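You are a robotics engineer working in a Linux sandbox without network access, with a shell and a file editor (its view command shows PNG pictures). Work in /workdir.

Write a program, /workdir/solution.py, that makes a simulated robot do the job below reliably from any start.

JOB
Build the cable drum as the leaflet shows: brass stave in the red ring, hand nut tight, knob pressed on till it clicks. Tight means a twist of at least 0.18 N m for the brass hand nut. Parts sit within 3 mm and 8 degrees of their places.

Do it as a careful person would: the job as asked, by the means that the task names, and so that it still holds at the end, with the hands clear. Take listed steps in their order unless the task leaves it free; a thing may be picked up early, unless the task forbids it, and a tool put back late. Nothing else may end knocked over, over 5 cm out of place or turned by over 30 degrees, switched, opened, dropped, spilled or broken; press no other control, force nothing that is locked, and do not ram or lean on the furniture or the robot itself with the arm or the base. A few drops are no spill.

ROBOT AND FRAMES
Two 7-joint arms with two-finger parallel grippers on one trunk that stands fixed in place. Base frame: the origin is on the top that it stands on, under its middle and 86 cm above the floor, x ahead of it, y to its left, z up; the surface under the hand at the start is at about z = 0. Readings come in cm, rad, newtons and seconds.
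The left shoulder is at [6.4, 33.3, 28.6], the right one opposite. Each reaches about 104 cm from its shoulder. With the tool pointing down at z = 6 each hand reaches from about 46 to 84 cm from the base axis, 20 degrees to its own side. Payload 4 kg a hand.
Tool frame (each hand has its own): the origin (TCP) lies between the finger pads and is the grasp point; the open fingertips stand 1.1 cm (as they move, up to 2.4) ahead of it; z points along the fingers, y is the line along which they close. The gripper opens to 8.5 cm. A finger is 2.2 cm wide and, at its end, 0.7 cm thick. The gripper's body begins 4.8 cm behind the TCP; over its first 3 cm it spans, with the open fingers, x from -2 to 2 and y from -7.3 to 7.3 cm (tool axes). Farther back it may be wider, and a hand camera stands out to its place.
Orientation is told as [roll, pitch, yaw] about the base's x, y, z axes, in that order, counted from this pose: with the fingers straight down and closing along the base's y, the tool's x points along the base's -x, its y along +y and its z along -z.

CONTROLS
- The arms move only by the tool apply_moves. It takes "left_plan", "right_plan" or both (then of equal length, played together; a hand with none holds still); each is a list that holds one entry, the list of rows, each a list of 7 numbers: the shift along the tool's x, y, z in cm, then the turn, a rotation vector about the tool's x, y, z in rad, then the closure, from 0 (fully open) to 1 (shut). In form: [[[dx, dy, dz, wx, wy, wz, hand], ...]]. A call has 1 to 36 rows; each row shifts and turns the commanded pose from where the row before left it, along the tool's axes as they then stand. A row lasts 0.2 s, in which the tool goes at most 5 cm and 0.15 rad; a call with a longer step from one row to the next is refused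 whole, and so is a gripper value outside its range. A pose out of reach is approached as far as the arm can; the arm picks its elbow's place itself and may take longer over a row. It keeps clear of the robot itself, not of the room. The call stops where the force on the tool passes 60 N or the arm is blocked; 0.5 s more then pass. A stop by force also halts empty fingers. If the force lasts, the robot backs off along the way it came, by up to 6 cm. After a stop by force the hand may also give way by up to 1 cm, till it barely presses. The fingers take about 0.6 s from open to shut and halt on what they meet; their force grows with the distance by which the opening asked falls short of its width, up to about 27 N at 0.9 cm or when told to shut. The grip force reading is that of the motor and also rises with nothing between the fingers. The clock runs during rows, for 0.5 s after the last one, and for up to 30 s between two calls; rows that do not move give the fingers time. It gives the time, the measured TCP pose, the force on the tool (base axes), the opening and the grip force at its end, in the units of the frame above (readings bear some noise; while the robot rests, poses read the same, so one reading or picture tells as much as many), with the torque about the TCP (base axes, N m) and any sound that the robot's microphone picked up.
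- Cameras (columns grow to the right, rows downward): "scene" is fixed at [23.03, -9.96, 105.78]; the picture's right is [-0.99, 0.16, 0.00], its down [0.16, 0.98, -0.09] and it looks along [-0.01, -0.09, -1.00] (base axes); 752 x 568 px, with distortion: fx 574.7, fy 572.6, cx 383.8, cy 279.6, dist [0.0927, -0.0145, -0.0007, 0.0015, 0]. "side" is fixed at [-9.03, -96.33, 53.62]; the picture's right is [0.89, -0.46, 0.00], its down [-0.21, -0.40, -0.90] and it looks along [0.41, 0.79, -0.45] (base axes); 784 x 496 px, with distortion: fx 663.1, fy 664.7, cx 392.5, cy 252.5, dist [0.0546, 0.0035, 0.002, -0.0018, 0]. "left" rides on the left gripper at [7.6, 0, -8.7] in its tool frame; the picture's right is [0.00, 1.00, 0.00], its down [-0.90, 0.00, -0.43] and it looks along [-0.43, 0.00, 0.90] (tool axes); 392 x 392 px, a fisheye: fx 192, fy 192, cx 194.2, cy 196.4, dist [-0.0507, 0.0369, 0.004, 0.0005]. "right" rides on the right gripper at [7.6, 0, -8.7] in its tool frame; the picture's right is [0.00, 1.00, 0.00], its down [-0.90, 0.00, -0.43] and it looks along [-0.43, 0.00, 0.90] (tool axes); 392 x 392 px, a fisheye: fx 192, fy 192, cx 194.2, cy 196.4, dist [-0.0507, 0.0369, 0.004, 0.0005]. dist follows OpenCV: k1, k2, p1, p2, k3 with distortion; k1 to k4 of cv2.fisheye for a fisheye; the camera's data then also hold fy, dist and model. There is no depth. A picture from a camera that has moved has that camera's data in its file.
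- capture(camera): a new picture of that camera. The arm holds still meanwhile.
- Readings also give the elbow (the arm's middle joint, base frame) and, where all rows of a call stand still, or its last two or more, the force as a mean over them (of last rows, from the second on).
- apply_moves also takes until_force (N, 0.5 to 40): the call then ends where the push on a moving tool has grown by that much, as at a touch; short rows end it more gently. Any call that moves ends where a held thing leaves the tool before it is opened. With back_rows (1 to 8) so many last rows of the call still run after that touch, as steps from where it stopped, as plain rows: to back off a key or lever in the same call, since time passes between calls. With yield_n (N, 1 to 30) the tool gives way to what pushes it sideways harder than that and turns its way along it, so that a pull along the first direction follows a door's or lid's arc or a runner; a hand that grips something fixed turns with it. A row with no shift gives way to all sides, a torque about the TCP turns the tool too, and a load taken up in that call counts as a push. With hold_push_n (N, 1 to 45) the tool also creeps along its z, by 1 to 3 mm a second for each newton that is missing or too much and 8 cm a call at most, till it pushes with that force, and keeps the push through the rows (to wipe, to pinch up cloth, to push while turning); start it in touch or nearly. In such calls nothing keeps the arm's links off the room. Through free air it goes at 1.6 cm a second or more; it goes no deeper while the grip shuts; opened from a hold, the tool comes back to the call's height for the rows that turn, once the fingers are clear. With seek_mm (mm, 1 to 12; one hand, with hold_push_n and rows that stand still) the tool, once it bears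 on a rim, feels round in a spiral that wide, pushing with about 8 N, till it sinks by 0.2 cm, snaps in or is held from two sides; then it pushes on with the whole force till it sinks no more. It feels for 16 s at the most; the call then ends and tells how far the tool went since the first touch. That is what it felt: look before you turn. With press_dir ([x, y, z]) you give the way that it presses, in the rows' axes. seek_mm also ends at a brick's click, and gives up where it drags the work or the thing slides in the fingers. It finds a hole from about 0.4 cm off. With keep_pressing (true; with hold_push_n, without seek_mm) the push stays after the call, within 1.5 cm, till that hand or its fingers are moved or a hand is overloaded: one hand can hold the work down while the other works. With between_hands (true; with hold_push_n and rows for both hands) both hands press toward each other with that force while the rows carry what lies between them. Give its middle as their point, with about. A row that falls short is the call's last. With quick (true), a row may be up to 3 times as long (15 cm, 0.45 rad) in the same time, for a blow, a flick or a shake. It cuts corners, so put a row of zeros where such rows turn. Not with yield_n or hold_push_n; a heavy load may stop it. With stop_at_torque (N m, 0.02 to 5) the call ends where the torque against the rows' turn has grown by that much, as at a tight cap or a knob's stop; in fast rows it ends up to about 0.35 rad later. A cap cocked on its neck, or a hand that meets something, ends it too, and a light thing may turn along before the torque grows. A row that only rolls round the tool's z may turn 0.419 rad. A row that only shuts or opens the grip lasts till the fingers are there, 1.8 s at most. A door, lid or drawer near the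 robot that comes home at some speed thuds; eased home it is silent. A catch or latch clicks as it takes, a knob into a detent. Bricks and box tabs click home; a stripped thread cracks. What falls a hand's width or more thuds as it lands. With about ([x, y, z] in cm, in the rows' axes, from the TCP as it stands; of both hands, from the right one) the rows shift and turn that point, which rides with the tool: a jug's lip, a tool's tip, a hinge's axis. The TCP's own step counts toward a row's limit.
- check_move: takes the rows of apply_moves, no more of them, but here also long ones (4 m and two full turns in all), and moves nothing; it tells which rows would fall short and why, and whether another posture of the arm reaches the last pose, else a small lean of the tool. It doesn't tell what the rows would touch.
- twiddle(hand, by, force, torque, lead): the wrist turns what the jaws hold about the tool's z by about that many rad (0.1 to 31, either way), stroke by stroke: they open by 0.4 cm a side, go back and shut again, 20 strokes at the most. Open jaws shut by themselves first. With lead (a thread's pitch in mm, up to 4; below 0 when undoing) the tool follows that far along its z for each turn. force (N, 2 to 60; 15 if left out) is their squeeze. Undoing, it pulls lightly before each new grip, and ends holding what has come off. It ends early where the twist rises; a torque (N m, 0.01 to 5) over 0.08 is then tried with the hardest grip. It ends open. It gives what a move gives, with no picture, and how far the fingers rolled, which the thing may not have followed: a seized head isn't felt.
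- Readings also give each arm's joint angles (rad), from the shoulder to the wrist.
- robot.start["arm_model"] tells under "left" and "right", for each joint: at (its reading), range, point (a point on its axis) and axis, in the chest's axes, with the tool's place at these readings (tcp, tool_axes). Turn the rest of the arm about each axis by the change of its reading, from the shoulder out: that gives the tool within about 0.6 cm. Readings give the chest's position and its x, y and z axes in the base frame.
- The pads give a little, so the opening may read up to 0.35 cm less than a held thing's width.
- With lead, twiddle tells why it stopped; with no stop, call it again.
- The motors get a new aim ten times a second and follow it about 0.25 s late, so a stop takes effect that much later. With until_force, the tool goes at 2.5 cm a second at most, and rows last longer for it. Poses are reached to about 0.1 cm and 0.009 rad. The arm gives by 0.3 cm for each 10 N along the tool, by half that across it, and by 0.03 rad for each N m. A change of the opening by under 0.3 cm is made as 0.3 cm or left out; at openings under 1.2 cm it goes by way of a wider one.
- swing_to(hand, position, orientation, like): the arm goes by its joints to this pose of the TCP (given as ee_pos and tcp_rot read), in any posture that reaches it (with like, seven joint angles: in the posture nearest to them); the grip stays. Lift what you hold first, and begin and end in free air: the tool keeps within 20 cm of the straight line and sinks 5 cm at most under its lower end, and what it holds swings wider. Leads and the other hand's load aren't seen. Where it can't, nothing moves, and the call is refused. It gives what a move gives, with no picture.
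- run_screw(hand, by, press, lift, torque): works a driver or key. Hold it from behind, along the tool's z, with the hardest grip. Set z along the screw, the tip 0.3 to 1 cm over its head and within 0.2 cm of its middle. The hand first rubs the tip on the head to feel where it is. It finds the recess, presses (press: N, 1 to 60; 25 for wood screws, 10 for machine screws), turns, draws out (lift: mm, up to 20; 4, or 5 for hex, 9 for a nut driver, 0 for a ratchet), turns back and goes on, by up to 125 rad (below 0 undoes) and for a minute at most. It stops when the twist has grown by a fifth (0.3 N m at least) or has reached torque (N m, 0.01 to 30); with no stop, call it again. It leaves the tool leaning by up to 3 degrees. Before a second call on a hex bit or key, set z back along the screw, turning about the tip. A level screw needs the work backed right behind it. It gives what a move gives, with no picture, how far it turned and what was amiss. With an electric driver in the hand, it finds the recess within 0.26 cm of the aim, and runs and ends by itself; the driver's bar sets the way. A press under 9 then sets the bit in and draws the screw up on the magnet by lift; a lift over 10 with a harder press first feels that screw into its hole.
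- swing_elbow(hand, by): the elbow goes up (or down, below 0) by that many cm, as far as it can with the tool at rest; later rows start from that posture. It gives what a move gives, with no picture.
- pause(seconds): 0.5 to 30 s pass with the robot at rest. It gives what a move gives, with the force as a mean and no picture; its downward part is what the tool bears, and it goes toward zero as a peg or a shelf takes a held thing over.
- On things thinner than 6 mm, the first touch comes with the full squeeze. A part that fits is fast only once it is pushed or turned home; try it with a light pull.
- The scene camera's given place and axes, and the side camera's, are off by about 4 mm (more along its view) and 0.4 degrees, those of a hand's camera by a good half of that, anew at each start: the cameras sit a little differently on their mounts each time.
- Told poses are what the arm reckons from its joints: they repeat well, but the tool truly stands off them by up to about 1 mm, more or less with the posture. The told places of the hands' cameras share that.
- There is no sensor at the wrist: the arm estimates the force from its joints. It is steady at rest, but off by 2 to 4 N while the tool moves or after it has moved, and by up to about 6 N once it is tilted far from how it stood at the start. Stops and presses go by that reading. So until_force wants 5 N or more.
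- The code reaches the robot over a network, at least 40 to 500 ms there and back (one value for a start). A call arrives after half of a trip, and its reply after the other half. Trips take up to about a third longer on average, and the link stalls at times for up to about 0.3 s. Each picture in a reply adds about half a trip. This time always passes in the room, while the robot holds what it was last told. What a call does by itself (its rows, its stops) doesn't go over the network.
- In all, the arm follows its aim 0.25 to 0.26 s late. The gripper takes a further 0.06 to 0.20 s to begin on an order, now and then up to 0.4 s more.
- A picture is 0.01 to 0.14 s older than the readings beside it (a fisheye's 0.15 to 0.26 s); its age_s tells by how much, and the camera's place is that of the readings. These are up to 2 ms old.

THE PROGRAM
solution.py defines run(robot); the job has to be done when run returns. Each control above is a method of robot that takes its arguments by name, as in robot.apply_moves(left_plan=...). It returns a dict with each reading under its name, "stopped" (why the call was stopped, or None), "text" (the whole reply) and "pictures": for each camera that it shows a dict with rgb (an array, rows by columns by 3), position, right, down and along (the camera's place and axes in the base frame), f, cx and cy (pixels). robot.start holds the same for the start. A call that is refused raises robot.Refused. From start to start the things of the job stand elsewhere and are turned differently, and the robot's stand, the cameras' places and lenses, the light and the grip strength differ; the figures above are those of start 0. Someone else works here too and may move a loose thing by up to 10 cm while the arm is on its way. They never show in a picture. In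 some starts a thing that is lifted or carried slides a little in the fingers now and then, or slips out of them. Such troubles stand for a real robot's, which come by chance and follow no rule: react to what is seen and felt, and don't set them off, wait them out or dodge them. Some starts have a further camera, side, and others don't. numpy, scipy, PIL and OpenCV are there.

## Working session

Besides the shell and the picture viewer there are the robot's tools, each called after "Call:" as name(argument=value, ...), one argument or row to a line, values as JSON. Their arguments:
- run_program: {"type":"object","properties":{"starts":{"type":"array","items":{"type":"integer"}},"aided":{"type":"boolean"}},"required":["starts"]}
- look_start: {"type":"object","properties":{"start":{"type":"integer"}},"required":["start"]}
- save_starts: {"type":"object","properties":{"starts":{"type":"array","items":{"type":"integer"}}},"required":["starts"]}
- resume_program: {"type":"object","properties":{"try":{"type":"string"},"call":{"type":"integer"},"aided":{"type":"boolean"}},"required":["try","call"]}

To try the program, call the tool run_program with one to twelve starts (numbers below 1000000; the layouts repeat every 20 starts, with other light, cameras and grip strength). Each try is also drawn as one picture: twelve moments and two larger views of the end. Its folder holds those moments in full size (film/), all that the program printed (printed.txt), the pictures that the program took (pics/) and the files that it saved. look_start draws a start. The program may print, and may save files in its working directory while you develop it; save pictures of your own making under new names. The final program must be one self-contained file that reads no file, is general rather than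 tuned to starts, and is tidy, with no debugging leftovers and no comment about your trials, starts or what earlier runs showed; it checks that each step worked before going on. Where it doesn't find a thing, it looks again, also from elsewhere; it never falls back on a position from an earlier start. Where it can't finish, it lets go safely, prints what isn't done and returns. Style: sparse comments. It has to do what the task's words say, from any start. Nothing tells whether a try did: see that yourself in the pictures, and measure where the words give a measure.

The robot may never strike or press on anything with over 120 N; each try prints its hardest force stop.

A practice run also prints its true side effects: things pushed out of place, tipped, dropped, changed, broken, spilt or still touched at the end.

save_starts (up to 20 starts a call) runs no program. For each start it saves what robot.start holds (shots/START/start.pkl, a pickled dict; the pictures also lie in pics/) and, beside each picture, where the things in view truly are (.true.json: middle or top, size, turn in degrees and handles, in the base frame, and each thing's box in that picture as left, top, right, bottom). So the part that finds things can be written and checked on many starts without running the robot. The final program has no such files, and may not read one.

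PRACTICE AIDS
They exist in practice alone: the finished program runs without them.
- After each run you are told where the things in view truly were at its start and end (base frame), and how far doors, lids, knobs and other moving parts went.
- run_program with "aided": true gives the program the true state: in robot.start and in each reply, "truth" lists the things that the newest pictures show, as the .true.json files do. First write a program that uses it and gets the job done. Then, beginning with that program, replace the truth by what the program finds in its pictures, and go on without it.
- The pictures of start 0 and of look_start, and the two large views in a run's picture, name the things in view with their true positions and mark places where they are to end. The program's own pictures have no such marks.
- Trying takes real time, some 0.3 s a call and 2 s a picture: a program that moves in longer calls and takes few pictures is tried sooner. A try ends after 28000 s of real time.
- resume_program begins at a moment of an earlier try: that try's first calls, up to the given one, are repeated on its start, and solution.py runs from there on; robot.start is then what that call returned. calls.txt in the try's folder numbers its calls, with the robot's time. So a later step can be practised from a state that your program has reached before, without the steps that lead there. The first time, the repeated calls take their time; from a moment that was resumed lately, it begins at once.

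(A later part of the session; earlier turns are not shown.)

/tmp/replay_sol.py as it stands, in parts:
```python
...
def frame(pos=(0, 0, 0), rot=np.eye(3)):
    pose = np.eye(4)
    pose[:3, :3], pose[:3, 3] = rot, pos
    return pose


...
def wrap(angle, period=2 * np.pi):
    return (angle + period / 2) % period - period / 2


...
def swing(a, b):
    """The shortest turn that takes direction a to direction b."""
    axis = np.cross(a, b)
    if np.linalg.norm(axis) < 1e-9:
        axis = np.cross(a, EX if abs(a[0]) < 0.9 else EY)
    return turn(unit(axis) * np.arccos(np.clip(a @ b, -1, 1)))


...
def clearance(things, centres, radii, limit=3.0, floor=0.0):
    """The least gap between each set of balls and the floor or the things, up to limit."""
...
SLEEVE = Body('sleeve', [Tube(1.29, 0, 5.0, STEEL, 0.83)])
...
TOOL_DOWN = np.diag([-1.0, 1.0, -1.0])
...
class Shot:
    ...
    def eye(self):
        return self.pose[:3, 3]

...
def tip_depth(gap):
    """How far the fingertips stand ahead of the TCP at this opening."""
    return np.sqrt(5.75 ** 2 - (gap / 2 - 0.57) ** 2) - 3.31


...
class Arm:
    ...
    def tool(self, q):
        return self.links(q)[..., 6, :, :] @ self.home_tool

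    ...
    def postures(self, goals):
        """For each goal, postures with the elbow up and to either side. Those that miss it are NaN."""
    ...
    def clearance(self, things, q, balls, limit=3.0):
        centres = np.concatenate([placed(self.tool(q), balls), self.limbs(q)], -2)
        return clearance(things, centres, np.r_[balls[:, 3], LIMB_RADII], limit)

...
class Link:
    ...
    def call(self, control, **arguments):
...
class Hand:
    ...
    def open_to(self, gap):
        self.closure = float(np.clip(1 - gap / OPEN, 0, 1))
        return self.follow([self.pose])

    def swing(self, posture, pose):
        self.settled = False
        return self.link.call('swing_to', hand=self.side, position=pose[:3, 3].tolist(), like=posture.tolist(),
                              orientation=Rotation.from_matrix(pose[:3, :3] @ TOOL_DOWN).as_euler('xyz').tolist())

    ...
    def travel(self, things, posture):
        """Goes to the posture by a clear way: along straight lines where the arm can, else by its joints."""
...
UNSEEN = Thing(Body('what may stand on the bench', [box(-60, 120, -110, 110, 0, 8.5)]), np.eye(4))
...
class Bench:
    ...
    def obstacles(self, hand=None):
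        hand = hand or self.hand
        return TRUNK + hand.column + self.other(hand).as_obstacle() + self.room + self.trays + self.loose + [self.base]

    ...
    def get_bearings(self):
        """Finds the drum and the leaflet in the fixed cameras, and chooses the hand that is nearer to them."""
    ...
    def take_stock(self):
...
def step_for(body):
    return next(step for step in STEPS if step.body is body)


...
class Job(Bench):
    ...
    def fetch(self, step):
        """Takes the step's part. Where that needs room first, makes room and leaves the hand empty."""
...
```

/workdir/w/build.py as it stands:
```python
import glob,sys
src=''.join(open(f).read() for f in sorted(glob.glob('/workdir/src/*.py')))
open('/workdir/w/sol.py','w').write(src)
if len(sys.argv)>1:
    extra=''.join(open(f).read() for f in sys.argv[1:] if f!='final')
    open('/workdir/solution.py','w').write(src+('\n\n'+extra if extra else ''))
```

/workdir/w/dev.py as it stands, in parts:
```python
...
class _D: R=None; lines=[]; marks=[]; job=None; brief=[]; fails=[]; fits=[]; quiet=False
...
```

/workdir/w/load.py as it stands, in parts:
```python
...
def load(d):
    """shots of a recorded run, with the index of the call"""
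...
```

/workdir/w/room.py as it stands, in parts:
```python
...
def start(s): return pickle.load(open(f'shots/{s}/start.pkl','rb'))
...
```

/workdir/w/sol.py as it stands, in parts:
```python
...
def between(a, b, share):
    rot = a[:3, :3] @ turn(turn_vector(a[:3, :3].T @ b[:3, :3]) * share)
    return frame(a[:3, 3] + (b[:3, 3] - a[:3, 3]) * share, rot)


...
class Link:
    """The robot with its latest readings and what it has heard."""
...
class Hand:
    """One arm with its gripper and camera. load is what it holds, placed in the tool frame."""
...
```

View /workdir/pics/v.png

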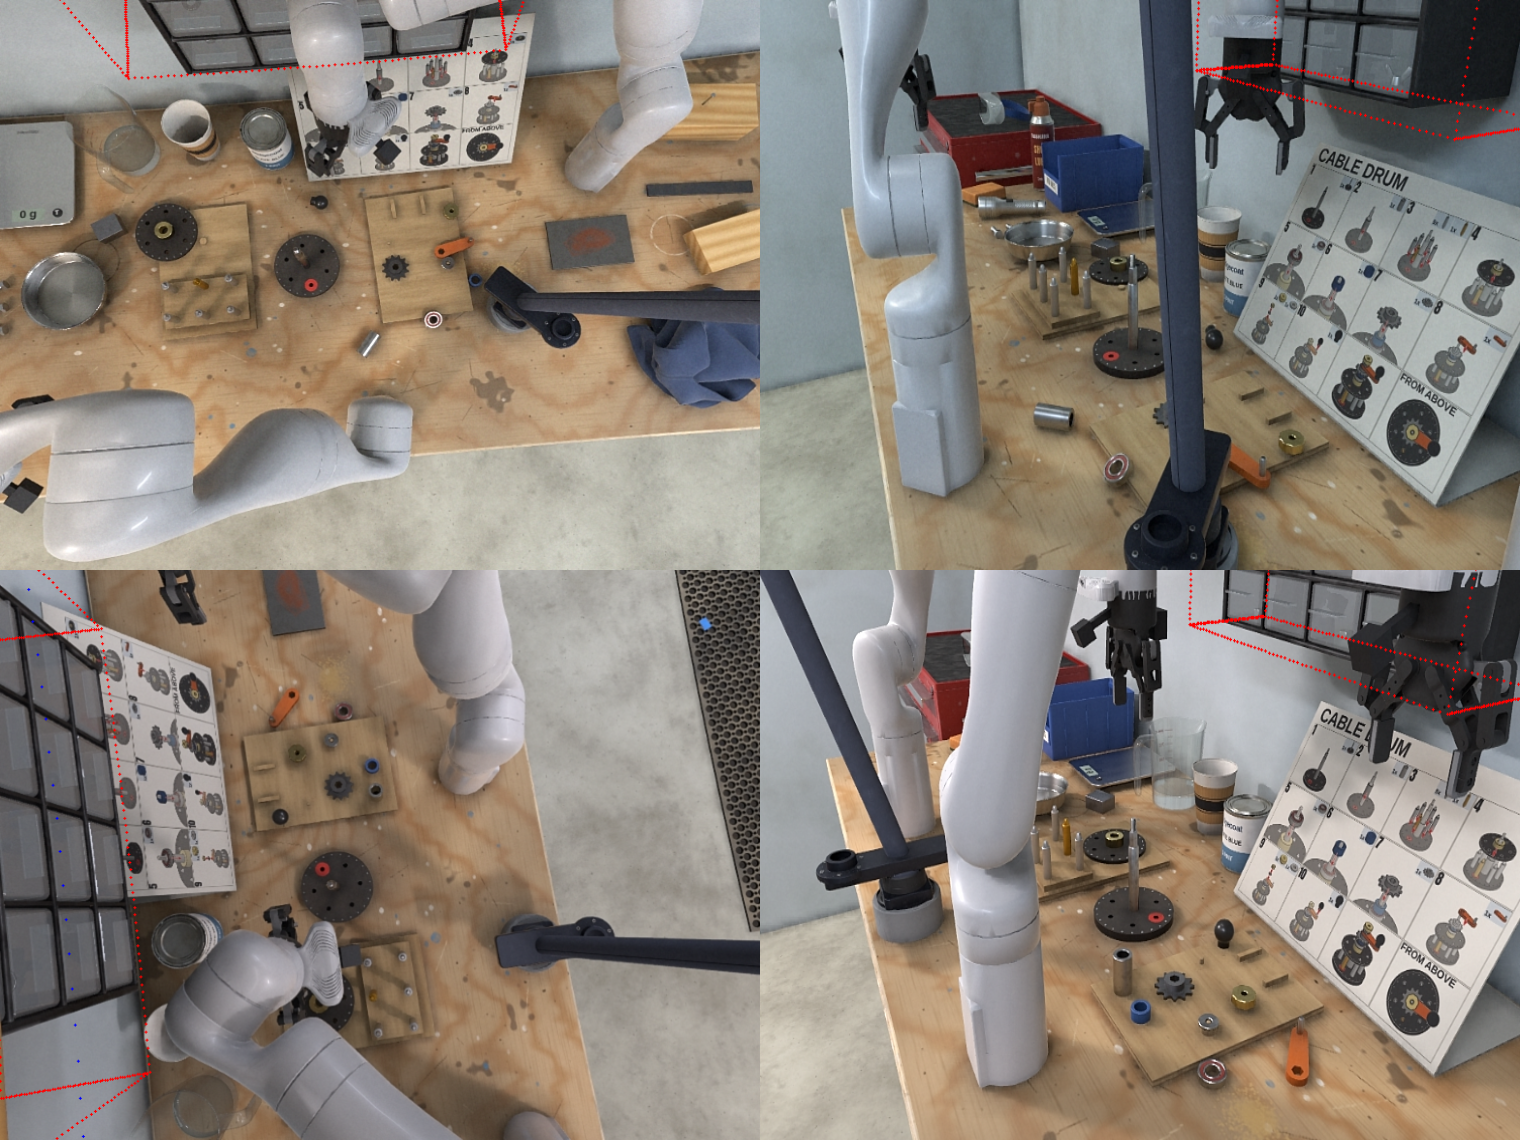

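```bash
cd /workdir && cat > w/x4.py <<'E'

def _test(R):
    j=Job(R); seed=int(R.start['pictures']['scene']['rgb'].sum()); rng=np.random.default_rng(seed); out=[]
    x=[t for t in R.start['truth'] if t['name']=='flanged drum shaft'][0]['centre'][0]; load=x>34.5
    if load:
        j.take_stock(); _D.step=step_for(SLEEVE); j.fetch(_D.step)
    else: j.get_bearings()
    h=j.hands[0]; arm=h.arm; print('load',h.load and h.load.body.name)
    def timed(tag,b):
        j.link.call('pause',seconds=.5); t=j.link.readings['time']; a=h.posture
        try: s=h.swing(b,arm.tool(b))
        except Trouble: out.append((tag,a,b,None,None,h.holds)); print(tag,'refused',end='; '); return
        ex=j.link.readings['time']-t-np.abs(b-a).max()/.33
        out.append((tag,a,b,ex,h.posture,h.holds)); print(tag,'%.1f/%.2f'%(ex,np.abs(h.posture-b).max()),s and s[:50] or '',end='; ')
    def outward(*qs):
        d=arm.tool(qs[0])[:2,3]-arm.shoulder[:2]; off=wrap(2.2-np.arctan2(d[1],d[0]))*np.sign(arm.axes[0,2])
        return [np.r_[wrap(q[0]+off),q[1:]] for q in qs]
    def go(q): h.travel(j.obstacles(h)+[UNSEEN],q)
    A=np.array
    cases=[('305',A([1.07,.82,-.17,1.3,.11,1.69,2.03]),A([1.22,.58,-.08,2.15,1.69,.68,-2.54])),('306',A([1.07,.82,-.17,1.3,.11,1.69,2.03]),A([1.22,.41,.39,1.62,.15,.27,.34])),('58',A([.8,.37,-.15,2.36,1.61,.51,.15]),A([1.34,.6,.44,1.98,.67,1.28,-2.47]))]
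    try:
        for tag,a,b in cases:
            a,b=outward(a,b)
            with suppress(Trouble): go(a); timed(tag,b)
        for n in range(14):
            a=h.posture
            for _ in range(3000):
                b=A([0,*rng.uniform((0,-.6,1.1,-1.7,.2,-2.6),(.9,.6,2.3,1.7,1.7,2.6))]); b=outward(b)[0]; b[0]+=rng.uniform(-.3,.3)
                q=np.linspace(a,b,30); T=arm.tool(q); tcp=T[:,:3,3]
                bow=np.linalg.norm(tcp-np.linspace(tcp[0],tcp[-1],30),axis=1).max(); dip=min(tcp[0,2],tcp[-1,2])-tcp[:,2].min()
                if bow<15 and dip<3.5 and np.abs(b-a).max()<3.2 and 13<tcp[-1,2]<35 and T[-1,2,2]<-.3 and arm.clearance(j.obstacles(h)+[UNSEEN],q,h.balls).min()>1.8: break
            timed(f'r{n}',b)
        if not load:
            c=A([t for t in R.start['truth'] if t['name']=='flanged drum shaft'][0]['centre'])
            for z in (16.5,15.6,14.0):
                q=arm.postures(frame((c[0],c[1],z+tip_depth(0)),TOOL_DOWN)[None])[0,0]; h.open_to(0)
                go(q+np.eye(7)[0]*.3); timed(f'shaft{z}',q-np.eye(7)[0]*.3)
    finally: _pickle.dump(out,open('sw.pkl','wb')); print()
_run=_test
E
python3 w/build.py w/dev.py w/x4.py
```

```text
(no output)
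```

Call:
run_program(
  starts=[1,2,4,12,14,16],
  aided=true,
)

```text
start 1: the program ran to its end; ended at 195 s after 55 calls; force stops 0; side effects: drum shaft is still touched; picture: runs/024_start1/film.png
truly, at the start (base frame, cm): flanged drum shaft middle [31.8, 26.1, 7.4], turned -145.0 degrees; brass stave middle [47.2, 38.1, 4.5], turned -131.0 degrees; silver stave middle [43.4, 33.7, 4.5], turned -131.0 degrees; silver stave middle [46.5, 46.4, 4.5], turned -131.0 degrees; silver stave middle [42.7, 42.1, 4.5], turned -131.0 degrees; silver stave middle [38.9, 37.7, 4.5], turned -131.0 degrees; silver stave middle [51.0, 42.5, 4.5], turned -131.0 degrees; long sleeve middle [28.4, 16.4, 1.3], turned -40.0 degrees; top flange middle [53.4, 22.3, 2.1], turned 38.0 degrees; red ball bearing middle [12.8, -9.3, 0.5], turned 167.0 degrees; blue collar middle [14.2, -2.2, 1.2], turned -86.0 degrees; drum sprocket middle [20.5, 9.7, 1.7], turned -130.0 degrees; orange crank arm middle [24.9, -6.5, 2.5], turned -93.0 degrees; thick washer middle [15.1, 3.1, 2.0], turned -130.0 degrees; brass hand nut middle [7.2, 6.2, 1.8], turned -7.0 degrees; black crank knob middle [28.3, 7.8, 2.8], turned -3.0 degrees
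truly, at the end (base frame, cm): flanged drum shaft middle [32.5, 32.4, 9.6], turned -137.0 degrees; brass stave middle [47.2, 38.1, 4.5], turned -131.0 degrees; silver stave middle [43.4, 33.7, 4.5], turned -131.0 degrees; silver stave middle [46.5, 46.4, 4.5], turned -131.0 degrees; silver stave middle [42.7, 42.1, 4.5], turned -131.0 degrees; silver stave middle [38.9, 37.7, 4.5], turned -131.0 degrees; silver stave middle [51.0, 42.5, 4.5], turned -131.0 degrees; long sleeve middle [28.4, 16.4, 1.3], turned -40.0 degrees; top flange middle [53.4, 22.3, 2.1], turned 38.0 degrees; red ball bearing middle [12.8, -9.3, 0.5], turned 167.0 degrees; blue collar middle [14.2, -2.2, 1.2], turned -86.0 degrees; drum sprocket middle [20.5, 9.7, 1.7], turned -130.0 degrees; orange crank arm middle [24.9, -6.5, 2.5], turned -93.0 degrees; thick washer middle [15.1, 3.1, 2.0], turned -130.0 degrees; brass hand nut middle [7.2, 6.2, 1.8], turned -7.0 degrees; black crank knob middle [28.3, 7.8, 2.8], turned -3.0 degrees
load None
305 0.2/0.02 ; 306 0.6/0.07 ; 58 0.4/0.04 ; r0 0.9/0.09 ; r1 0.7/0.00 ; r2 0.7/0.08 ; r3 0.5/0.02 ; r4 0.6/0.02 ; r5 0.6/0.04 ; r6 0.4/0.03 ; r7 0.7/0.11 ; r8 0.2/0.37 ; r9 0.3/0.05 ; r10 0.4/0.07 ; r11 0.6/0.07 ; r12 0.9/0.01 ; r13 0.5/0.10 ; shaft16.5 0.7/0.02 ; shaft15.6 0.6/0.10 ; shaft14.0 0.7/0.03 ; 
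0 notes; 
calls 55 sim 194.5 real 565 robot 560

start 2: the program ran to its end; ended at 210 s after 54 calls; force stops 0; side effects: drum shaft is still touched; picture: runs/024_start2/film.png
truly, at the start (base frame, cm): flanged drum shaft middle [32.6, 28.6, 7.4], turned -130.0 degrees; brass stave middle [51.3, 40.1, 4.5], turned -128.0 degrees; silver stave middle [47.8, 35.5, 4.5], turned -128.0 degrees; silver stave middle [50.1, 48.3, 4.5], turned -128.0 degrees; silver stave middle [46.6, 43.8, 4.5], turned -128.0 degrees; silver stave middle [43.0, 39.2, 4.5], turned -128.0 degrees; silver stave middle [54.9, 44.7, 4.5], turned -128.0 degrees; long sleeve middle [23.0, 26.8, 1.3], turned -11.0 degrees; top flange middle [58.3, 24.8, 2.1], turned 144.0 degrees; red ball bearing middle [17.9, 15.3, 1.5], turned -137.0 degrees; blue collar middle [12.5, 8.9, 1.7], turned -160.0 degrees; drum sprocket middle [30.1, 14.3, 1.7], turned 138.0 degrees; orange crank arm middle [23.2, -3.0, 2.5], turned 66.0 degrees; thick washer middle [18.4, 6.8, 2.0], turned -137.0 degrees; brass hand nut middle [12.9, -0.2, 0.8], turned -78.0 degrees; black crank knob middle [37.3, 7.6, 2.8], turned -25.0 degrees
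truly, at the end (base frame, cm): flanged drum shaft middle [32.2, 37.4, 7.4], turned -125.0 degrees; brass stave middle [51.4, 40.2, 4.5], turned -128.0 degrees; silver stave middle [47.8, 35.6, 4.5], turned -128.0 degrees; silver stave middle [50.3, 48.5, 4.5], turned -128.0 degrees; silver stave middle [46.7, 43.9, 4.5], turned -128.0 degrees; silver stave middle [43.1, 39.4, 4.5], turned -128.0 degrees; silver stave middle [55.0, 44.7, 4.5], turned -128.0 degrees; long sleeve middle [23.0, 26.8, 1.3], turned -11.0 degrees; top flange middle [58.3, 24.9, 2.1], turned 144.0 degrees; red ball bearing middle [17.9, 15.3, 1.5], turned -137.0 degrees; blue collar middle [12.5, 8.9, 1.7], turned -160.0 degrees; drum sprocket middle [30.1, 14.3, 1.7], turned 138.0 degrees; orange crank arm middle [23.2, -3.0, 2.5], turned 66.0 degrees; thick washer middle [18.4, 6.8, 2.0], turned -137.0 degrees; brass hand nut middle [12.9, -0.2, 0.8], turned -78.0 degrees; black crank knob middle [37.3, 7.6, 2.8], turned -25.0 degrees
load None
305 0.4/0.03 ; 306 0.8/0.03 ; 58 0.5/0.03 ; r0 0.8/0.02 ; r1 1.0/0.01 ; r2 0.8/0.03 ; r3 1.0/0.07 ; r4 0.7/0.11 ; r5 0.8/0.08 ; r6 0.7/0.02 ; r7 0.6/0.07 ; r8 0.8/0.05 ; r9 0.8/0.06 ; r10 1.1/0.01 ; r11 1.0/0.00 ; r12 0.7/0.03 ; r13 0.6/0.09 ; shaft16.5 0.9/0.04 ; shaft15.6 0.9/0.01 ; shaft14.0 0.8/0.03 ; 
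0 notes; 
calls 54 sim 210.0 real 623 robot 612

start 4: the program ran to its end; ended at 251 s after 94 calls; force stops 0; side effects: drum sleeve is still touched; picture: runs/024_start4/film.png
truly, at the start (base frame, cm): flanged drum shaft middle [35.4, 28.1, 7.4], turned -126.0 degrees; brass stave middle [49.8, 42.4, 4.5], turned -126.0 degrees; silver stave middle [46.4, 37.7, 4.5], turned -126.0 degrees; silver stave middle [48.3, 50.6, 4.5], turned -126.0 degrees; silver stave middle [44.9, 45.9, 4.5], turned -126.0 degrees; silver stave middle [41.5, 41.2, 4.5], turned -126.0 degrees; silver stave middle [53.2, 47.1, 4.5], turned -126.0 degrees; long sleeve middle [21.6, 19.6, 3.5], turned -133.0 degrees; top flange middle [57.5, 36.8, 2.1], turned -126.0 degrees; red ball bearing middle [21.1, -0.9, 1.3], turned 70.0 degrees; blue collar middle [32.3, 1.3, 1.7], turned 85.0 degrees; drum sprocket middle [24.4, 13.1, 1.7], turned -133.0 degrees; orange crank arm middle [15.5, 17.2, 2.5], turned 132.0 degrees; thick washer middle [18.6, 6.9, 2.0], turned -133.0 degrees; brass hand nut middle [11.7, 1.0, 0.8], turned -174.0 degrees; black crank knob middle [40.1, 16.0, 1.5], turned -83.0 degrees
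truly, at the end (base frame, cm): flanged drum shaft middle [35.4, 28.1, 7.4], turned -126.0 degrees; brass stave middle [49.8, 42.4, 4.5], turned -126.0 degrees; silver stave middle [46.4, 37.7, 4.5], turned -126.0 degrees; silver stave middle [48.3, 50.6, 4.5], turned -126.0 degrees; silver stave middle [44.9, 45.9, 4.5], turned -126.0 degrees; silver stave middle [41.5, 41.2, 4.5], turned -126.0 degrees; silver stave middle [53.2, 47.1, 4.5], turned -126.0 degrees; long sleeve middle [-9.7, 51.6, 16.9], turned -75.0 degrees; top flange middle [57.5, 36.8, 2.1], turned -126.0 degrees; red ball bearing middle [21.1, -0.9, 1.3], turned 70.0 degrees; blue collar middle [32.3, 1.3, 1.7], turned 85.0 degrees; drum sprocket middle [24.4, 13.1, 1.7], turned -133.0 degrees; orange crank arm middle [15.5, 17.2, 2.5], turned 132.0 degrees; thick washer middle [18.6, 6.9, 2.0], turned -133.0 degrees; brass hand nut middle [11.7, 1.0, 0.8], turned -174.0 degrees; black crank knob middle [40.1, 16.0, 1.5], turned -83.0 degrees
load sleeve
305 refused; 306 2.9/0.03 ; 58 refused; r0 refused; r1 3.6/0.17 ; r2 refused; r3 refused; r4 0.7/0.01 ; r5 0.5/0.05 ; r6 0.5/0.19 ; r7 1.1/0.07 ; r8 1.3/0.01 ; r9 0.8/0.07 ; r10 1.5/0.11 ; r11 1.1/0.04 ; r12 0.8/0.09 ; r13 0.5/0.04 ; 
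11 notes; 
calls 94 sim 251.1 real 888 robot 817

start 12: the program ran to its end; ended at 235 s after 80 calls; force stops 0; side effects: drum sleeve is still touched; picture: runs/024_start12/film.png
truly, at the start (base frame, cm): flanged drum shaft middle [38.5, 24.7, 7.4], turned -24.0 degrees; brass stave middle [51.5, 39.6, 4.5], turned -137.0 degrees; silver stave middle [47.3, 35.7, 4.5], turned -137.0 degrees; silver stave middle [51.7, 48.0, 4.5], turned -137.0 degrees; silver stave middle [47.4, 44.0, 4.5], turned -137.0 degrees; silver stave middle [43.2, 40.0, 4.5], turned -137.0 degrees; silver stave middle [55.8, 43.6, 4.5], turned -137.0 degrees; long sleeve middle [44.5, 7.3, 1.3], turned -62.0 degrees; top flange middle [58.0, 32.7, 2.1], turned -137.0 degrees; red ball bearing middle [10.3, 9.7, 1.4], turned 0.0 degrees; blue collar middle [21.8, -2.6, 1.3], turned 0.0 degrees; drum sprocket middle [25.2, 12.3, 1.7], turned -135.0 degrees; orange crank arm middle [16.0, 2.7, 1.9], turned 136.0 degrees; thick washer middle [19.2, 6.3, 2.0], turned -135.0 degrees; brass hand nut middle [28.7, 4.7, 1.8], turned 18.0 degrees; black crank knob middle [27.9, 17.9, 2.8], turned -10.0 degrees
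truly, at the end (base frame, cm): flanged drum shaft middle [38.5, 24.7, 7.4], turned -24.0 degrees; brass stave middle [51.5, 39.6, 4.5], turned -137.0 degrees; silver stave middle [47.3, 35.7, 4.5], turned -137.0 degrees; silver stave middle [51.7, 48.0, 4.5], turned -137.0 degrees; silver stave middle [47.4, 44.0, 4.5], turned -137.0 degrees; silver stave middle [43.2, 40.0, 4.5], turned -137.0 degrees; silver stave middle [55.8, 43.6, 4.5], turned -137.0 degrees; long sleeve middle [-17.7, 78.6, 24.8], turned -64.0 degrees; top flange middle [58.0, 32.7, 2.1], turned -137.0 degrees; red ball bearing middle [10.3, 9.7, 1.4], turned 0.0 degrees; blue collar middle [21.8, -2.6, 1.3], turned 0.0 degrees; drum sprocket middle [25.2, 12.3, 1.7], turned -135.0 degrees; orange crank arm middle [16.0, 2.7, 1.9], turned 136.0 degrees; thick washer middle [19.2, 6.3, 2.0], turned -135.0 degrees; brass hand nut middle [28.7, 4.7, 1.8], turned 18.0 degrees; black crank knob middle [27.9, 17.9, 2.8], turned -10.0 degrees
load sleeve
305 refused; 306 2.8/0.04 ; 58 refused; r0 4.2/0.09 ; r1 1.0/0.02 ; r2 0.6/0.02 ; r3 2.8/0.01 ; r4 0.8/0.09 ; r5 2.9/0.01 ; r6 0.6/0.01 ; r7 0.6/0.09 ; r8 0.7/0.03 ; r9 0.7/0.10 ; r10 1.4/0.08 ; r11 1.1/0.26 ; r12 0.4/0.03 ; r13 refused; 
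6 notes; 
calls 80 sim 234.3 real 836 robot 783

start 14: the program ran to its end; ended at 212 s after 79 calls; force stops 0; side effects: drum sleeve is still touched; picture: runs/024_start14/film.png
truly, at the start (base frame, cm): flanged drum shaft middle [36.7, 25.0, 7.4], turned -55.0 degrees; brass stave middle [51.0, 42.0, 4.5], turned -132.0 degrees; silver stave middle [47.1, 37.6, 4.5], turned -132.0 degrees; silver stave middle [50.4, 50.3, 4.5], turned -132.0 degrees; silver stave middle [46.5, 46.0, 4.5], turned -132.0 degrees; silver stave middle [42.6, 41.6, 4.5], turned -132.0 degrees; silver stave middle [54.8, 46.3, 4.5], turned -132.0 degrees; long sleeve middle [21.8, 21.0, 3.5], turned 40.0 degrees; top flange middle [60.9, 28.9, 2.1], turned 132.0 degrees; red ball bearing middle [9.1, 2.4, 0.5], turned 13.0 degrees; blue collar middle [29.1, 5.4, 1.7], turned 138.0 degrees; drum sprocket middle [26.3, 11.5, 1.7], turned -133.0 degrees; orange crank arm middle [34.5, 1.3, 3.3], turned -133.0 degrees; thick washer middle [20.5, 5.3, 2.0], turned -133.0 degrees; brass hand nut middle [25.4, -5.3, 1.2], turned -176.0 degrees; black crank knob middle [26.6, 18.7, 2.8], turned -121.0 degrees
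truly, at the end (base frame, cm): flanged drum shaft middle [36.7, 25.0, 7.4], turned -55.0 degrees; brass stave middle [51.0, 42.0, 4.5], turned -132.0 degrees; silver stave middle [47.1, 37.6, 4.5], turned -132.0 degrees; silver stave middle [50.4, 50.3, 4.5], turned -132.0 degrees; silver stave middle [46.5, 46.0, 4.5], turned -132.0 degrees; silver stave middle [42.6, 41.6, 4.5], turned -132.0 degrees; silver stave middle [54.8, 46.3, 4.5], turned -132.0 degrees; long sleeve middle [-50.5, 94.6, 32.8], turned -81.0 degrees; top flange middle [60.9, 28.9, 2.1], turned 132.0 degrees; red ball bearing middle [9.1, 2.4, 0.5], turned 13.0 degrees; blue collar middle [29.1, 5.4, 1.7], turned 138.0 degrees; drum sprocket middle [26.3, 11.5, 1.7], turned -133.0 degrees; orange crank arm middle [34.6, 1.3, 3.3], turned -133.0 degrees; thick washer middle [20.5, 5.3, 2.0], turned -133.0 degrees; brass hand nut middle [25.4, -5.3, 1.2], turned -176.0 degrees; black crank knob middle [26.6, 18.7, 2.8], turned -121.0 degrees
load sleeve
305 refused; 306 3.0/0.02 ; 58 refused; r0 0.7/0.11 ; r1 2.8/0.06 ; r2 refused; r3 1.7/0.02 ; r4 0.8/0.05 ; r5 2.0/0.13 ; r6 1.1/0.01 ; r7 refused; r8 0.6/0.10 ; r9 2.9/0.13 ; r10 0.7/0.01 ; r11 0.5/0.03 ; r12 1.2/0.06 ; r13 refused; 
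10 notes; 
calls 79 sim 212.0 real 761 robot 705

start 16: the program ran to its end; ended at 136 s after 55 calls; force stops 0; side effects: none; picture: runs/024_start16/film.png
truly, at the start (base frame, cm): flanged drum shaft middle [38.0, 25.4, 7.4], turned 67.0 degrees; brass stave middle [50.7, 42.0, 4.5], turned -138.0 degrees; silver stave middle [46.3, 38.1, 4.5], turned -138.0 degrees; silver stave middle [51.0, 50.4, 4.5], turned -138.0 degrees; silver stave middle [46.7, 46.5, 4.5], turned -138.0 degrees; silver stave middle [42.3, 42.6, 4.5], turned -138.0 degrees; silver stave middle [55.0, 45.9, 4.5], turned -138.0 degrees; long sleeve middle [28.7, 17.1, 3.5], turned -17.0 degrees; top flange middle [61.3, 28.1, 1.9], turned 35.0 degrees; red ball bearing middle [15.7, 17.6, 1.3], turned 90.0 degrees; blue collar middle [34.2, 1.5, 1.7], turned 134.0 degrees; drum sprocket middle [25.2, 12.3, 1.7], turned -135.0 degrees; orange crank arm middle [19.3, -3.6, 2.0], turned -129.0 degrees; thick washer middle [19.2, 6.3, 2.0], turned -135.0 degrees; brass hand nut middle [24.7, -6.6, 0.8], turned 75.0 degrees; black crank knob middle [40.2, 14.9, 1.4], turned -60.0 degrees
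truly, at the end (base frame, cm): flanged drum shaft middle [38.0, 25.4, 7.4], turned 67.0 degrees; brass stave middle [50.7, 42.0, 4.5], turned -138.0 degrees; silver stave middle [46.3, 38.1, 4.5], turned -138.0 degrees; silver stave middle [51.0, 50.4, 4.5], turned -138.0 degrees; silver stave middle [46.7, 46.5, 4.5], turned -138.0 degrees; silver stave middle [42.3, 42.6, 4.5], turned -138.0 degrees; silver stave middle [55.0, 45.9, 4.5], turned -138.0 degrees; long sleeve middle [31.0, 19.8, 1.5], turned -47.0 degrees; top flange middle [61.3, 28.1, 1.9], turned 35.0 degrees; red ball bearing middle [15.7, 17.6, 1.3], turned 90.0 degrees; blue collar middle [34.2, 1.5, 1.7], turned 134.0 degrees; drum sprocket middle [25.2, 12.3, 1.7], turned -135.0 degrees; orange crank arm middle [19.3, -3.6, 2.0], turned -129.0 degrees; thick washer middle [19.2, 6.3, 2.0], turned -135.0 degrees; brass hand nut middle [24.7, -6.6, 0.8], turned 75.0 degrees; black crank knob middle [40.2, 14.9, 1.4], turned -60.0 degrees
   ~~~~^^^
  File "solution.py", line 2396, in _test
    j.take_stock(); _D.step=step_for(SLEEVE); j.fetch(_D.step)
                                              ~~~~~~~^^^^^^^^^
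  File "solution.py", line 2003, in fetch
    return self.take(part, plan)
           ~~~~~~~~~^^^^^^^^^^^^
  File "solution.py", line 2313, in new
    r=old(s,*a,**k)
  File "solution.py", line 1926, in take
    self.back_off()
    ~~~~~~~~~~~~~^^
  File "solution.py", line 1936, in back_off
    raise Trouble(f'the hand was stopped on its way up: {stopped}')
<run_path>.Trouble: the hand was stopped on its way up: stopped in row 7 (left hand): the held thing left the tool; the commanded pose is now the measured one

2 notes; 
calls 55 sim 136.3 real 502 robot 450
```

```bash
cd /workdir && export OMP_NUM_THREADS=1 && cat > w/s6.py <<'E'
import pickle,numpy as np
from sol import *
np.set_printoptions(precision=2,suppress=True,linewidth=220)
class Rb:
    def __init__(s,st): s.start=st
def feats(arm,a,b):
    T=arm.tool(np.linspace(a,b,41)); u=T[:,2,:3]; ang=lambda x,y:np.degrees(np.arccos(np.clip(x@y,-1,1)))
    a0,a1=ang(u,u[0]),ang(u,u[-1]); e=a0[-1]
    sl=np.array([between(T[0],T[-1],t)[2,:3] for t in np.linspace(0,1,41)])
    z=T[:,:3,2]
    return dict(end=e,max0=a0.max(),over=a0.max()-e,near=np.minimum(a0,a1).max(),ell=(a0+a1).max()-e,slerp=np.degrees(np.arccos(np.clip((u*sl).sum(1),-1,1))).max(),dq=np.abs(b-a).max())
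if __name__=='__main__':
    rows=[]
    for s in (4,12,14):
        st,_=pickle.load(open(f'runs/024_start{s}/rec.pkl','rb')); arm=Hand(Link(Rb(st)),'left').arm
        for tag,a,b,ex,end,holds in pickle.load(open(f'runs/024_start{s}/sw.pkl','rb')):
            if s!=4 and tag[0]!='r': continue
            rows.append((99 if ex is None else ex,s,tag,feats(arm,a,b)))
    for ex,s,tag,f in sorted(rows,key=lambda r:r[3]['over']): print('%4.1f'%ex,s,tag,' '.join(f'{k} {v:.0f}' if k!='dq' else f'{v:.1f}' for k,v in f.items()))
E
python3 w/s6.py
```

```text
 2.9 4 306 end 66 max0 66 over 0 near 51 ell 35 slerp 20 1.7
99.0 4 58 end 90 max0 90 over 0 near 53 ell 17 slerp 71 2.6
99.0 4 r0 end 61 max0 61 over 0 near 30 ell 0 slerp 18 1.6
 3.6 4 r1 end 55 max0 55 over 0 near 28 ell 2 slerp 1 0.5
 0.7 4 r4 end 76 max0 76 over 0 near 39 ell 3 slerp 6 1.9
 0.5 4 r5 end 62 max0 62 over 0 near 31 ell 1 slerp 4 1.0
 0.5 4 r6 end 22 max0 22 over 0 near 11 ell 0 slerp 0 0.5
 1.3 4 r8 end 49 max0 49 over 0 near 25 ell 2 slerp 2 0.7
 0.8 4 r9 end 51 max0 51 over 0 near 25 ell 0 slerp 11 1.4
 1.5 4 r10 end 69 max0 69 over 0 near 46 ell 24 slerp 34 2.4
 1.1 4 r11 end 67 max0 67 over 0 near 35 ell 4 slerp 11 1.0
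 0.8 4 r12 end 23 max0 23 over 0 near 11 ell 0 slerp 1 0.5
 0.5 4 r13 end 35 max0 35 over 0 near 18 ell 1 slerp 5 1.1
 1.0 12 r1 end 41 max0 41 over 0 near 21 ell 2 slerp 2 0.7
 2.8 12 r3 end 81 max0 81 over 0 near 43 ell 7 slerp 3 1.4
 0.8 12 r4 end 66 max0 66 over 0 near 34 ell 4 slerp 16 1.7
 2.9 12 r5 end 43 max0 43 over 0 near 29 ell 15 slerp 8 1.2
 0.6 12 r6 end 84 max0 84 over 0 near 41 ell 0 slerp 15 1.9
 0.6 12 r7 end 60 max0 60 over 0 near 31 ell 2 slerp 14 2.1
 0.7 12 r8 end 24 max0 24 over 0 near 12 ell 0 slerp 3 1.0
 0.7 12 r9 end 55 max0 55 over 0 near 31 ell 8 slerp 12 2.1
 1.4 12 r10 end 68 max0 68 over 0 near 40 ell 12 slerp 3 1.8
 1.1 12 r11 end 22 max0 22 over 0 near 11 ell 0 slerp 3 1.0
 0.4 12 r12 end 49 max0 49 over 0 near 27 ell 7 slerp 2 2.7
 0.7 14 r0 end 44 max0 44 over 0 near 23 ell 2 slerp 8 1.0
 2.8 14 r1 end 108 max0 108 over 0 near 57 ell 10 slerp 27 2.6
99.0 14 r2 end 76 max0 76 over 0 near 46 ell 16 slerp 6 1.4
 1.7 14 r3 end 80 max0 80 over 0 near 41 ell 4 slerp 12 1.1
 0.8 14 r4 end 32 max0 32 over 0 near 17 ell 1 slerp 3 0.6
 2.0 14 r5 end 42 max0 42 over 0 near 26 ell 12 slerp 5 1.1
 1.1 14 r6 end 39 max0 39 over 0 near 32 ell 34 slerp 44 2.4
 0.6 14 r8 end 67 max0 67 over 0 near 34 ell 3 slerp 3 2.4
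 2.9 14 r9 end 83 max0 83 over 0 near 46 ell 10 slerp 9 1.3
 0.7 14 r10 end 67 max0 67 over 0 near 35 ell 4 slerp 4 1.3
 1.2 14 r12 end 49 max0 49 over 0 near 24 ell 1 slerp 5 0.9
 1.1 4 r7 end 7 max0 7 over 0 near 7 ell 13 slerp 9 1.1
 0.5 14 r11 end 41 max0 42 over 1 near 23 ell 7 slerp 16 1.9
99.0 4 r2 end 52 max0 53 over 2 near 36 ell 22 slerp 20 2.3
99.0 14 r7 end 81 max0 84 over 4 near 62 ell 44 slerp 85 3.1
99.0 14 r13 end 83 max0 89 over 6 near 62 ell 44 slerp 89 2.7
 0.6 12 r2 end 2 max0 10 over 8 near 9 ell 17 slerp 10 1.8
99.0 12 r13 end 49 max0 59 over 10 near 54 ell 59 slerp 63 2.5
 4.2 12 r0 end 29 max0 43 over 14 near 29 ell 37 slerp 41 1.9
99.0 4 r3 end 3 max0 18 over 15 near 15 ell 30 slerp 17 2.8
99.0 4 305 end 39 max0 83 over 43 near 79 ell 120 slerp 98 4.6
```

```bash
cd /workdir && ls && wc -l src/* && cat src/50_arm.py
```

```text
cases
pics
runs
shots
snaps
solution.py
src
src_010
src_012
src_013
src_014
src_015
src_016
src_020
src_023
start0
w
   366 src/10_geom.py
    61 src/20_parts.py
   235 src/30_vision.py
   261 src/40_find.py
   211 src/50_arm.py
   161 src/60_hand.py
   313 src/70_bench.py
   245 src/80_grip.py
   415 src/90_job.py
  2268 total
# ---------------------------------------------------------------- arms

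def tip_depth(gap):
    """How far the fingertips stand ahead of the TCP at this opening."""
    return np.sqrt(5.75 ** 2 - (gap / 2 - 0.57) ** 2) - 3.31


def block(x0, x1, y0, y1, z0, z1, radius, pitch):
    """Balls (x, y, z, radius) that fill a box."""
    lines = [np.linspace(a + 0.75 * radius, b - 0.75 * radius, max(2, int(np.ceil((b - a - 1.5 * radius) / pitch)) + 1))
             for a, b in ((x0, x1), (y0, y1), (z0, z1))]
    return np.array([(*centre, radius) for centre in itertools.product(*lines)])


def strut(start, end, radius, offset):
    return np.array([(x, y, z, radius) for y, z in np.linspace(start, end, 5) for x in (-offset, offset)])


def finger(gap):
    tip, y = tip_depth(gap), gap / 2
    bend = (5.6 + 0.15 * gap, -6.8 - 0.25 * gap)
    return [block(-1.1, 1.1, y, y + 0.7, tip - 0.6, tip, 0.12, 0.7),
            block(-1.1, 1.1, y, y + 1.3, tip - 3.75, tip - 0.65, 0.2, 1.0),
            block(-1.4, 1.4, y, y + 2.7, tip - 5.6, tip - 3.9, 0.6, 1.9),
            strut((1.6, -8.0), (y + 0.8, tip - 4.5), 0.7, 1.3),
            strut((y + 2.2, tip - 4.9), bend, 0.9, 0.8), strut((3.1, -9.3), bend, 0.9, 0.8)]


PALM = block(-2, 2, -4.2, 4.2, -9.7, -4.8, 0.6, 1.3)
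PALM = PALM[(np.abs(PALM[:, 0]) > 1.5) | (PALM[:, 2] > -5.5)]
WRIST = np.vstack([
    np.column_stack([polar(2.85, around(12)), np.full((12, 2), (-10.5, 1.0))]),
    block(-5.7, -3.3, -2, 2, -12.8, -8.1, 1.0, 1.7), block(4, 8.5, -4.7, 4.7, -20.5, -15.5, 2.2, 3.1),
    [(0, 0, -13.5, 4.0), (0, 0, -17.5, 4.4), (0, 0, -21.5, 4.6), (0, 0, -26, 5.0), (8.3, 0, -10.2, 2.2),
     (5.2, 0, -12, 1.6)]])


@lru_cache(maxsize=None)
def jaw_pieces(gap):
    one = finger(gap)
    return one + [piece * (1, -1, 1, 1) for piece in one] + [PALM]


def hand_balls(gap, load=None):
    """The gripper at this opening and what it holds, in the tool frame."""
    balls = jaw_pieces(round(float(gap), 1)) + [WRIST]
    if load:
        points = np.vstack([cloud[::len(cloud) // 40 + 1] for cloud in (load.body.hull, load.body.skin[0])])
        points = carry(load.pose, points)
        balls = balls + [np.column_stack([points, np.zeros(len(points))])]
    return np.vstack(balls)


def placed(poses, balls):
    """The centres of the balls at each of the poses."""
    return balls[:, :3] @ np.swapaxes(poses[..., :3, :3], -1, -2) + poses[..., None, :3, 3]


def hand_clearance(things, poses, balls, limit=3.0, floor=0.0):
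    return clearance(things, placed(poses, balls), balls[:, 3], limit, floor)


def sweep_balls(*gaps):
    """The gripper at these openings, with a margin that grows from the fingertips to the wrist."""
    balls = np.vstack([piece for gap in gaps for piece in jaw_pieces(round(gap, 1))[:-1]] + [PALM, WRIST])
    balls[:, 3] += np.clip(-0.08 * balls[:, 2], 0, 0.9)
    return balls


LIMB_SHARES = np.array([(1 - s, s, 0) for s in np.linspace(0.4, 1, 5)]
                       + [(0, 1 - s, s) for s in np.linspace(0.2, 1, 5)])
LIMB_RADII = np.array([5.5, 5.5, 5.5, 6, 7, 6, 5.2, 5, 5.3, 6])


class Arm:
    """Kinematics of one arm. Its methods take stacks of postures."""

    def __init__(self, model, chest):
        self.axes = unit(np.array(model['axis']) @ chest[:3, :3].T)
        self.points = carry(chest, np.array(model['point']))
        self.home = np.array(model['at'])
        self.low, self.high = np.array(model['range']).T
        self.home_tool = chest @ frame(model['tcp'], turn(turn_vector(np.array(model['tool_axes']).T)))
        self.skews = np.cross(np.eye(3), self.axes[:, None])
        self.shoulder = self.points[1]
        self.signs = np.where(np.arange(7) % 2, 1, -np.sign(self.axes[0, 2]))

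    def links(self, q):
        angle = (q - self.home)[..., None, None]
        rots = np.eye(3) + np.sin(angle) * self.skews + (1 - np.cos(angle)) * (self.skews @ self.skews)
        links = np.zeros(q.shape + (4, 4))
        links[..., :3, :3], links[..., 3, 3] = rots, 1
        links[..., :3, 3] = self.points - (rots @ self.points[..., None])[..., 0]
        for i in range(1, 7):
            links[..., i, :, :] = links[..., i - 1, :, :] @ links[..., i, :, :]
        return links

    def joints(self, links):
        rots = links[..., :3, :3]
        return (rots @ self.points[..., None])[..., 0] + links[..., :3, 3], (rots @ self.axes[..., None])[..., 0]

    def tool(self, q):
        return self.links(q)[..., 6, :, :] @ self.home_tool

    def jacobian(self, q):
        links = self.links(q)
        tool = links[..., 6, :, :] @ self.home_tool
        points, axes = self.joints(links)
        linear = np.cross(axes, tool[..., None, :3, 3] - points) / 50
        return tool, np.swapaxes(np.concatenate([linear, axes], -1), -1, -2)

    def solve(self, goals, q, rounds=14):
        """Postures for the goals, reached from q by the least motion, and how far each falls short."""
        q = np.array(q, float)
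        for _ in range(rounds):
            tool, jacobian = self.jacobian(q)
            error = np.hstack([(goals[:, :3, 3] - tool[:, :3, 3]) / 50,
                               turn_vector(goals[:, :3, :3] @ np.swapaxes(tool[:, :3, :3], 1, 2))])
            across = np.swapaxes(jacobian, 1, 2)
            step = (across @ np.linalg.solve(jacobian @ across + 1e-4 * np.eye(6), error[..., None]))[..., 0]
            q += step / np.maximum(1, np.abs(step).max(1, keepdims=True) / 0.6)
        return q, np.linalg.norm(error, axis=1) * 50

    def postures(self, goals):
        """For each goal, postures with the elbow up and to either side. Those that miss it are NaN."""
        wrists = goals[:, :3, 3] - 31 * goals[:, :3, 2] - self.shoulder
        bearing = np.arctan2(wrists[:, 1], wrists[:, 0])
        seeds = np.array([(0.7 * side, 0.6, 0.8 * side, 1.9, -0.8 * side, 0.7, 0) for side in (0, -1, 1)])
        seeds = seeds * self.signs + np.eye(7)[0] * bearing[:, None, None] * self.axes[0, 2]
        goals = np.repeat(goals, seeds.shape[1], 0)
        q = seeds.reshape(-1, 7)
        across = np.swapaxes(self.tool(q)[:, :3, :3], 1, 2) @ goals[:, :3, :3]
        roll = np.arctan2(across[:, 1, 0] - across[:, 0, 1], across[:, 0, 0] + across[:, 1, 1])
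        q[:, 6] += roll * np.sign(self.axes[6] @ self.home_tool[:3, 2])
        q, miss = self.solve(goals, q)
        q = wrap(q)
        q[(miss > 0.02) | (self.room_to_turn(q) < 0.06)] = np.nan
        return q.reshape(seeds.shape)

    def trace(self, q, poses):
        """The postures that the controller passes when it leads the tool from q through the poses."""
        path = [q]
        for pose in poses:
            q, miss = self.solve(pose[None], path[-1][None], 3)
            if miss[0] > 0.1 or np.abs(q[0] - path[-1]).max() > 0.5:
                return None
            path.append(q[0])
        path = np.array(path)
        return path if self.room_to_turn(path[1:]).min() > 0.04 else None

    def limbs(self, q):
        """Centres of balls along the upper arm and forearm."""
        points = self.joints(self.links(q))[0]
        return LIMB_SHARES @ points[..., 1::2, :]

    def clearance(self, things, q, balls, limit=3.0):
        centres = np.concatenate([placed(self.tool(q), balls), self.limbs(q)], -2)
        return clearance(things, centres, np.r_[balls[:, 3], LIMB_RADII], limit)

    def room_to_turn(self, q):
        return np.minimum(q - self.low, self.high - q).min(-1)

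    def strain(self, q):
        """A cost that grows near the joints' limits and near postures in which the tool loses a direction."""
        agility = np.linalg.svd(self.jacobian(q)[1], compute_uv=False)[..., -1]
        return 6 * np.maximum(0.3 - self.room_to_turn(q), 0) + 15 * np.maximum(0.15 - agility, 0)

    def route(self, things, start, goal, balls):
        """Postures between which the joints can swing straight, from start to goal, clear of the things."""
        ends = self.clearance(things, np.array([start, goal]), balls)

        def free(q):
            left = np.abs(q[:, None] - (start, goal)).max(2)
            return self.clearance(things, q, balls) > np.minimum((ends - 0.3 + 4 * left).min(1), 1.8)

        def open_leg(a, b):
            q = np.linspace(a, b, int(np.abs(b - a).max() / 0.025) + 3)
            tcp = self.tool(q)[:, :3, 3]
            bow = np.linalg.norm(tcp - np.linspace(tcp[0], tcp[-1], len(q)), axis=1).max()
            dip = min(tcp[0, 2], tcp[-1, 2]) - tcp[:, 2].min()
            return bow < 15 and dip < 3.5 and free(q[::4]).all() and free(q).all()

        if open_leg(start, goal):
            return [goal]
        random = np.random.default_rng(0)
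        for spread in (0.0, 0.25, 0.5):
            shares = np.clip(random.uniform(-0.2, 1.2, (150, 1)), 0, 1)
            vias = start + (goal - start) * shares + random.normal(0, spread, (150, 7))
            lifted = self.tool(vias)
            lifted[:, :3, 3] += random.uniform(0, 1, (150, 1)) * (random.normal(0, 5, (150, 3)) + 20 * EZ)
            vias = self.solve(lifted, vias, 6)[0]
            nodes = np.vstack([start, goal, vias[(self.room_to_turn(vias) > 0.1) & free(vias)]])
            steps = np.abs(nodes[:, None] - nodes)
            costs, checked = steps.max(2) + 0.2 * steps.sum(2) + 0.3, set()
            for _ in range(150):
                before = dijkstra(costs, indices=0, return_predecessors=True)[1]
                if before[1] < 0:
                    break
                path = [1]
                while path[0]:
                    path.insert(0, before[path[0]])
                for leg in zip(path, path[1:]):
                    if leg not in checked and not open_leg(*nodes[list(leg)]):
                        costs[leg] = 0
                        break
                    checked.add(leg)
                else:
                    return list(nodes[path[1:]])
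        raise Unreachable('no clear way for the arm')
```

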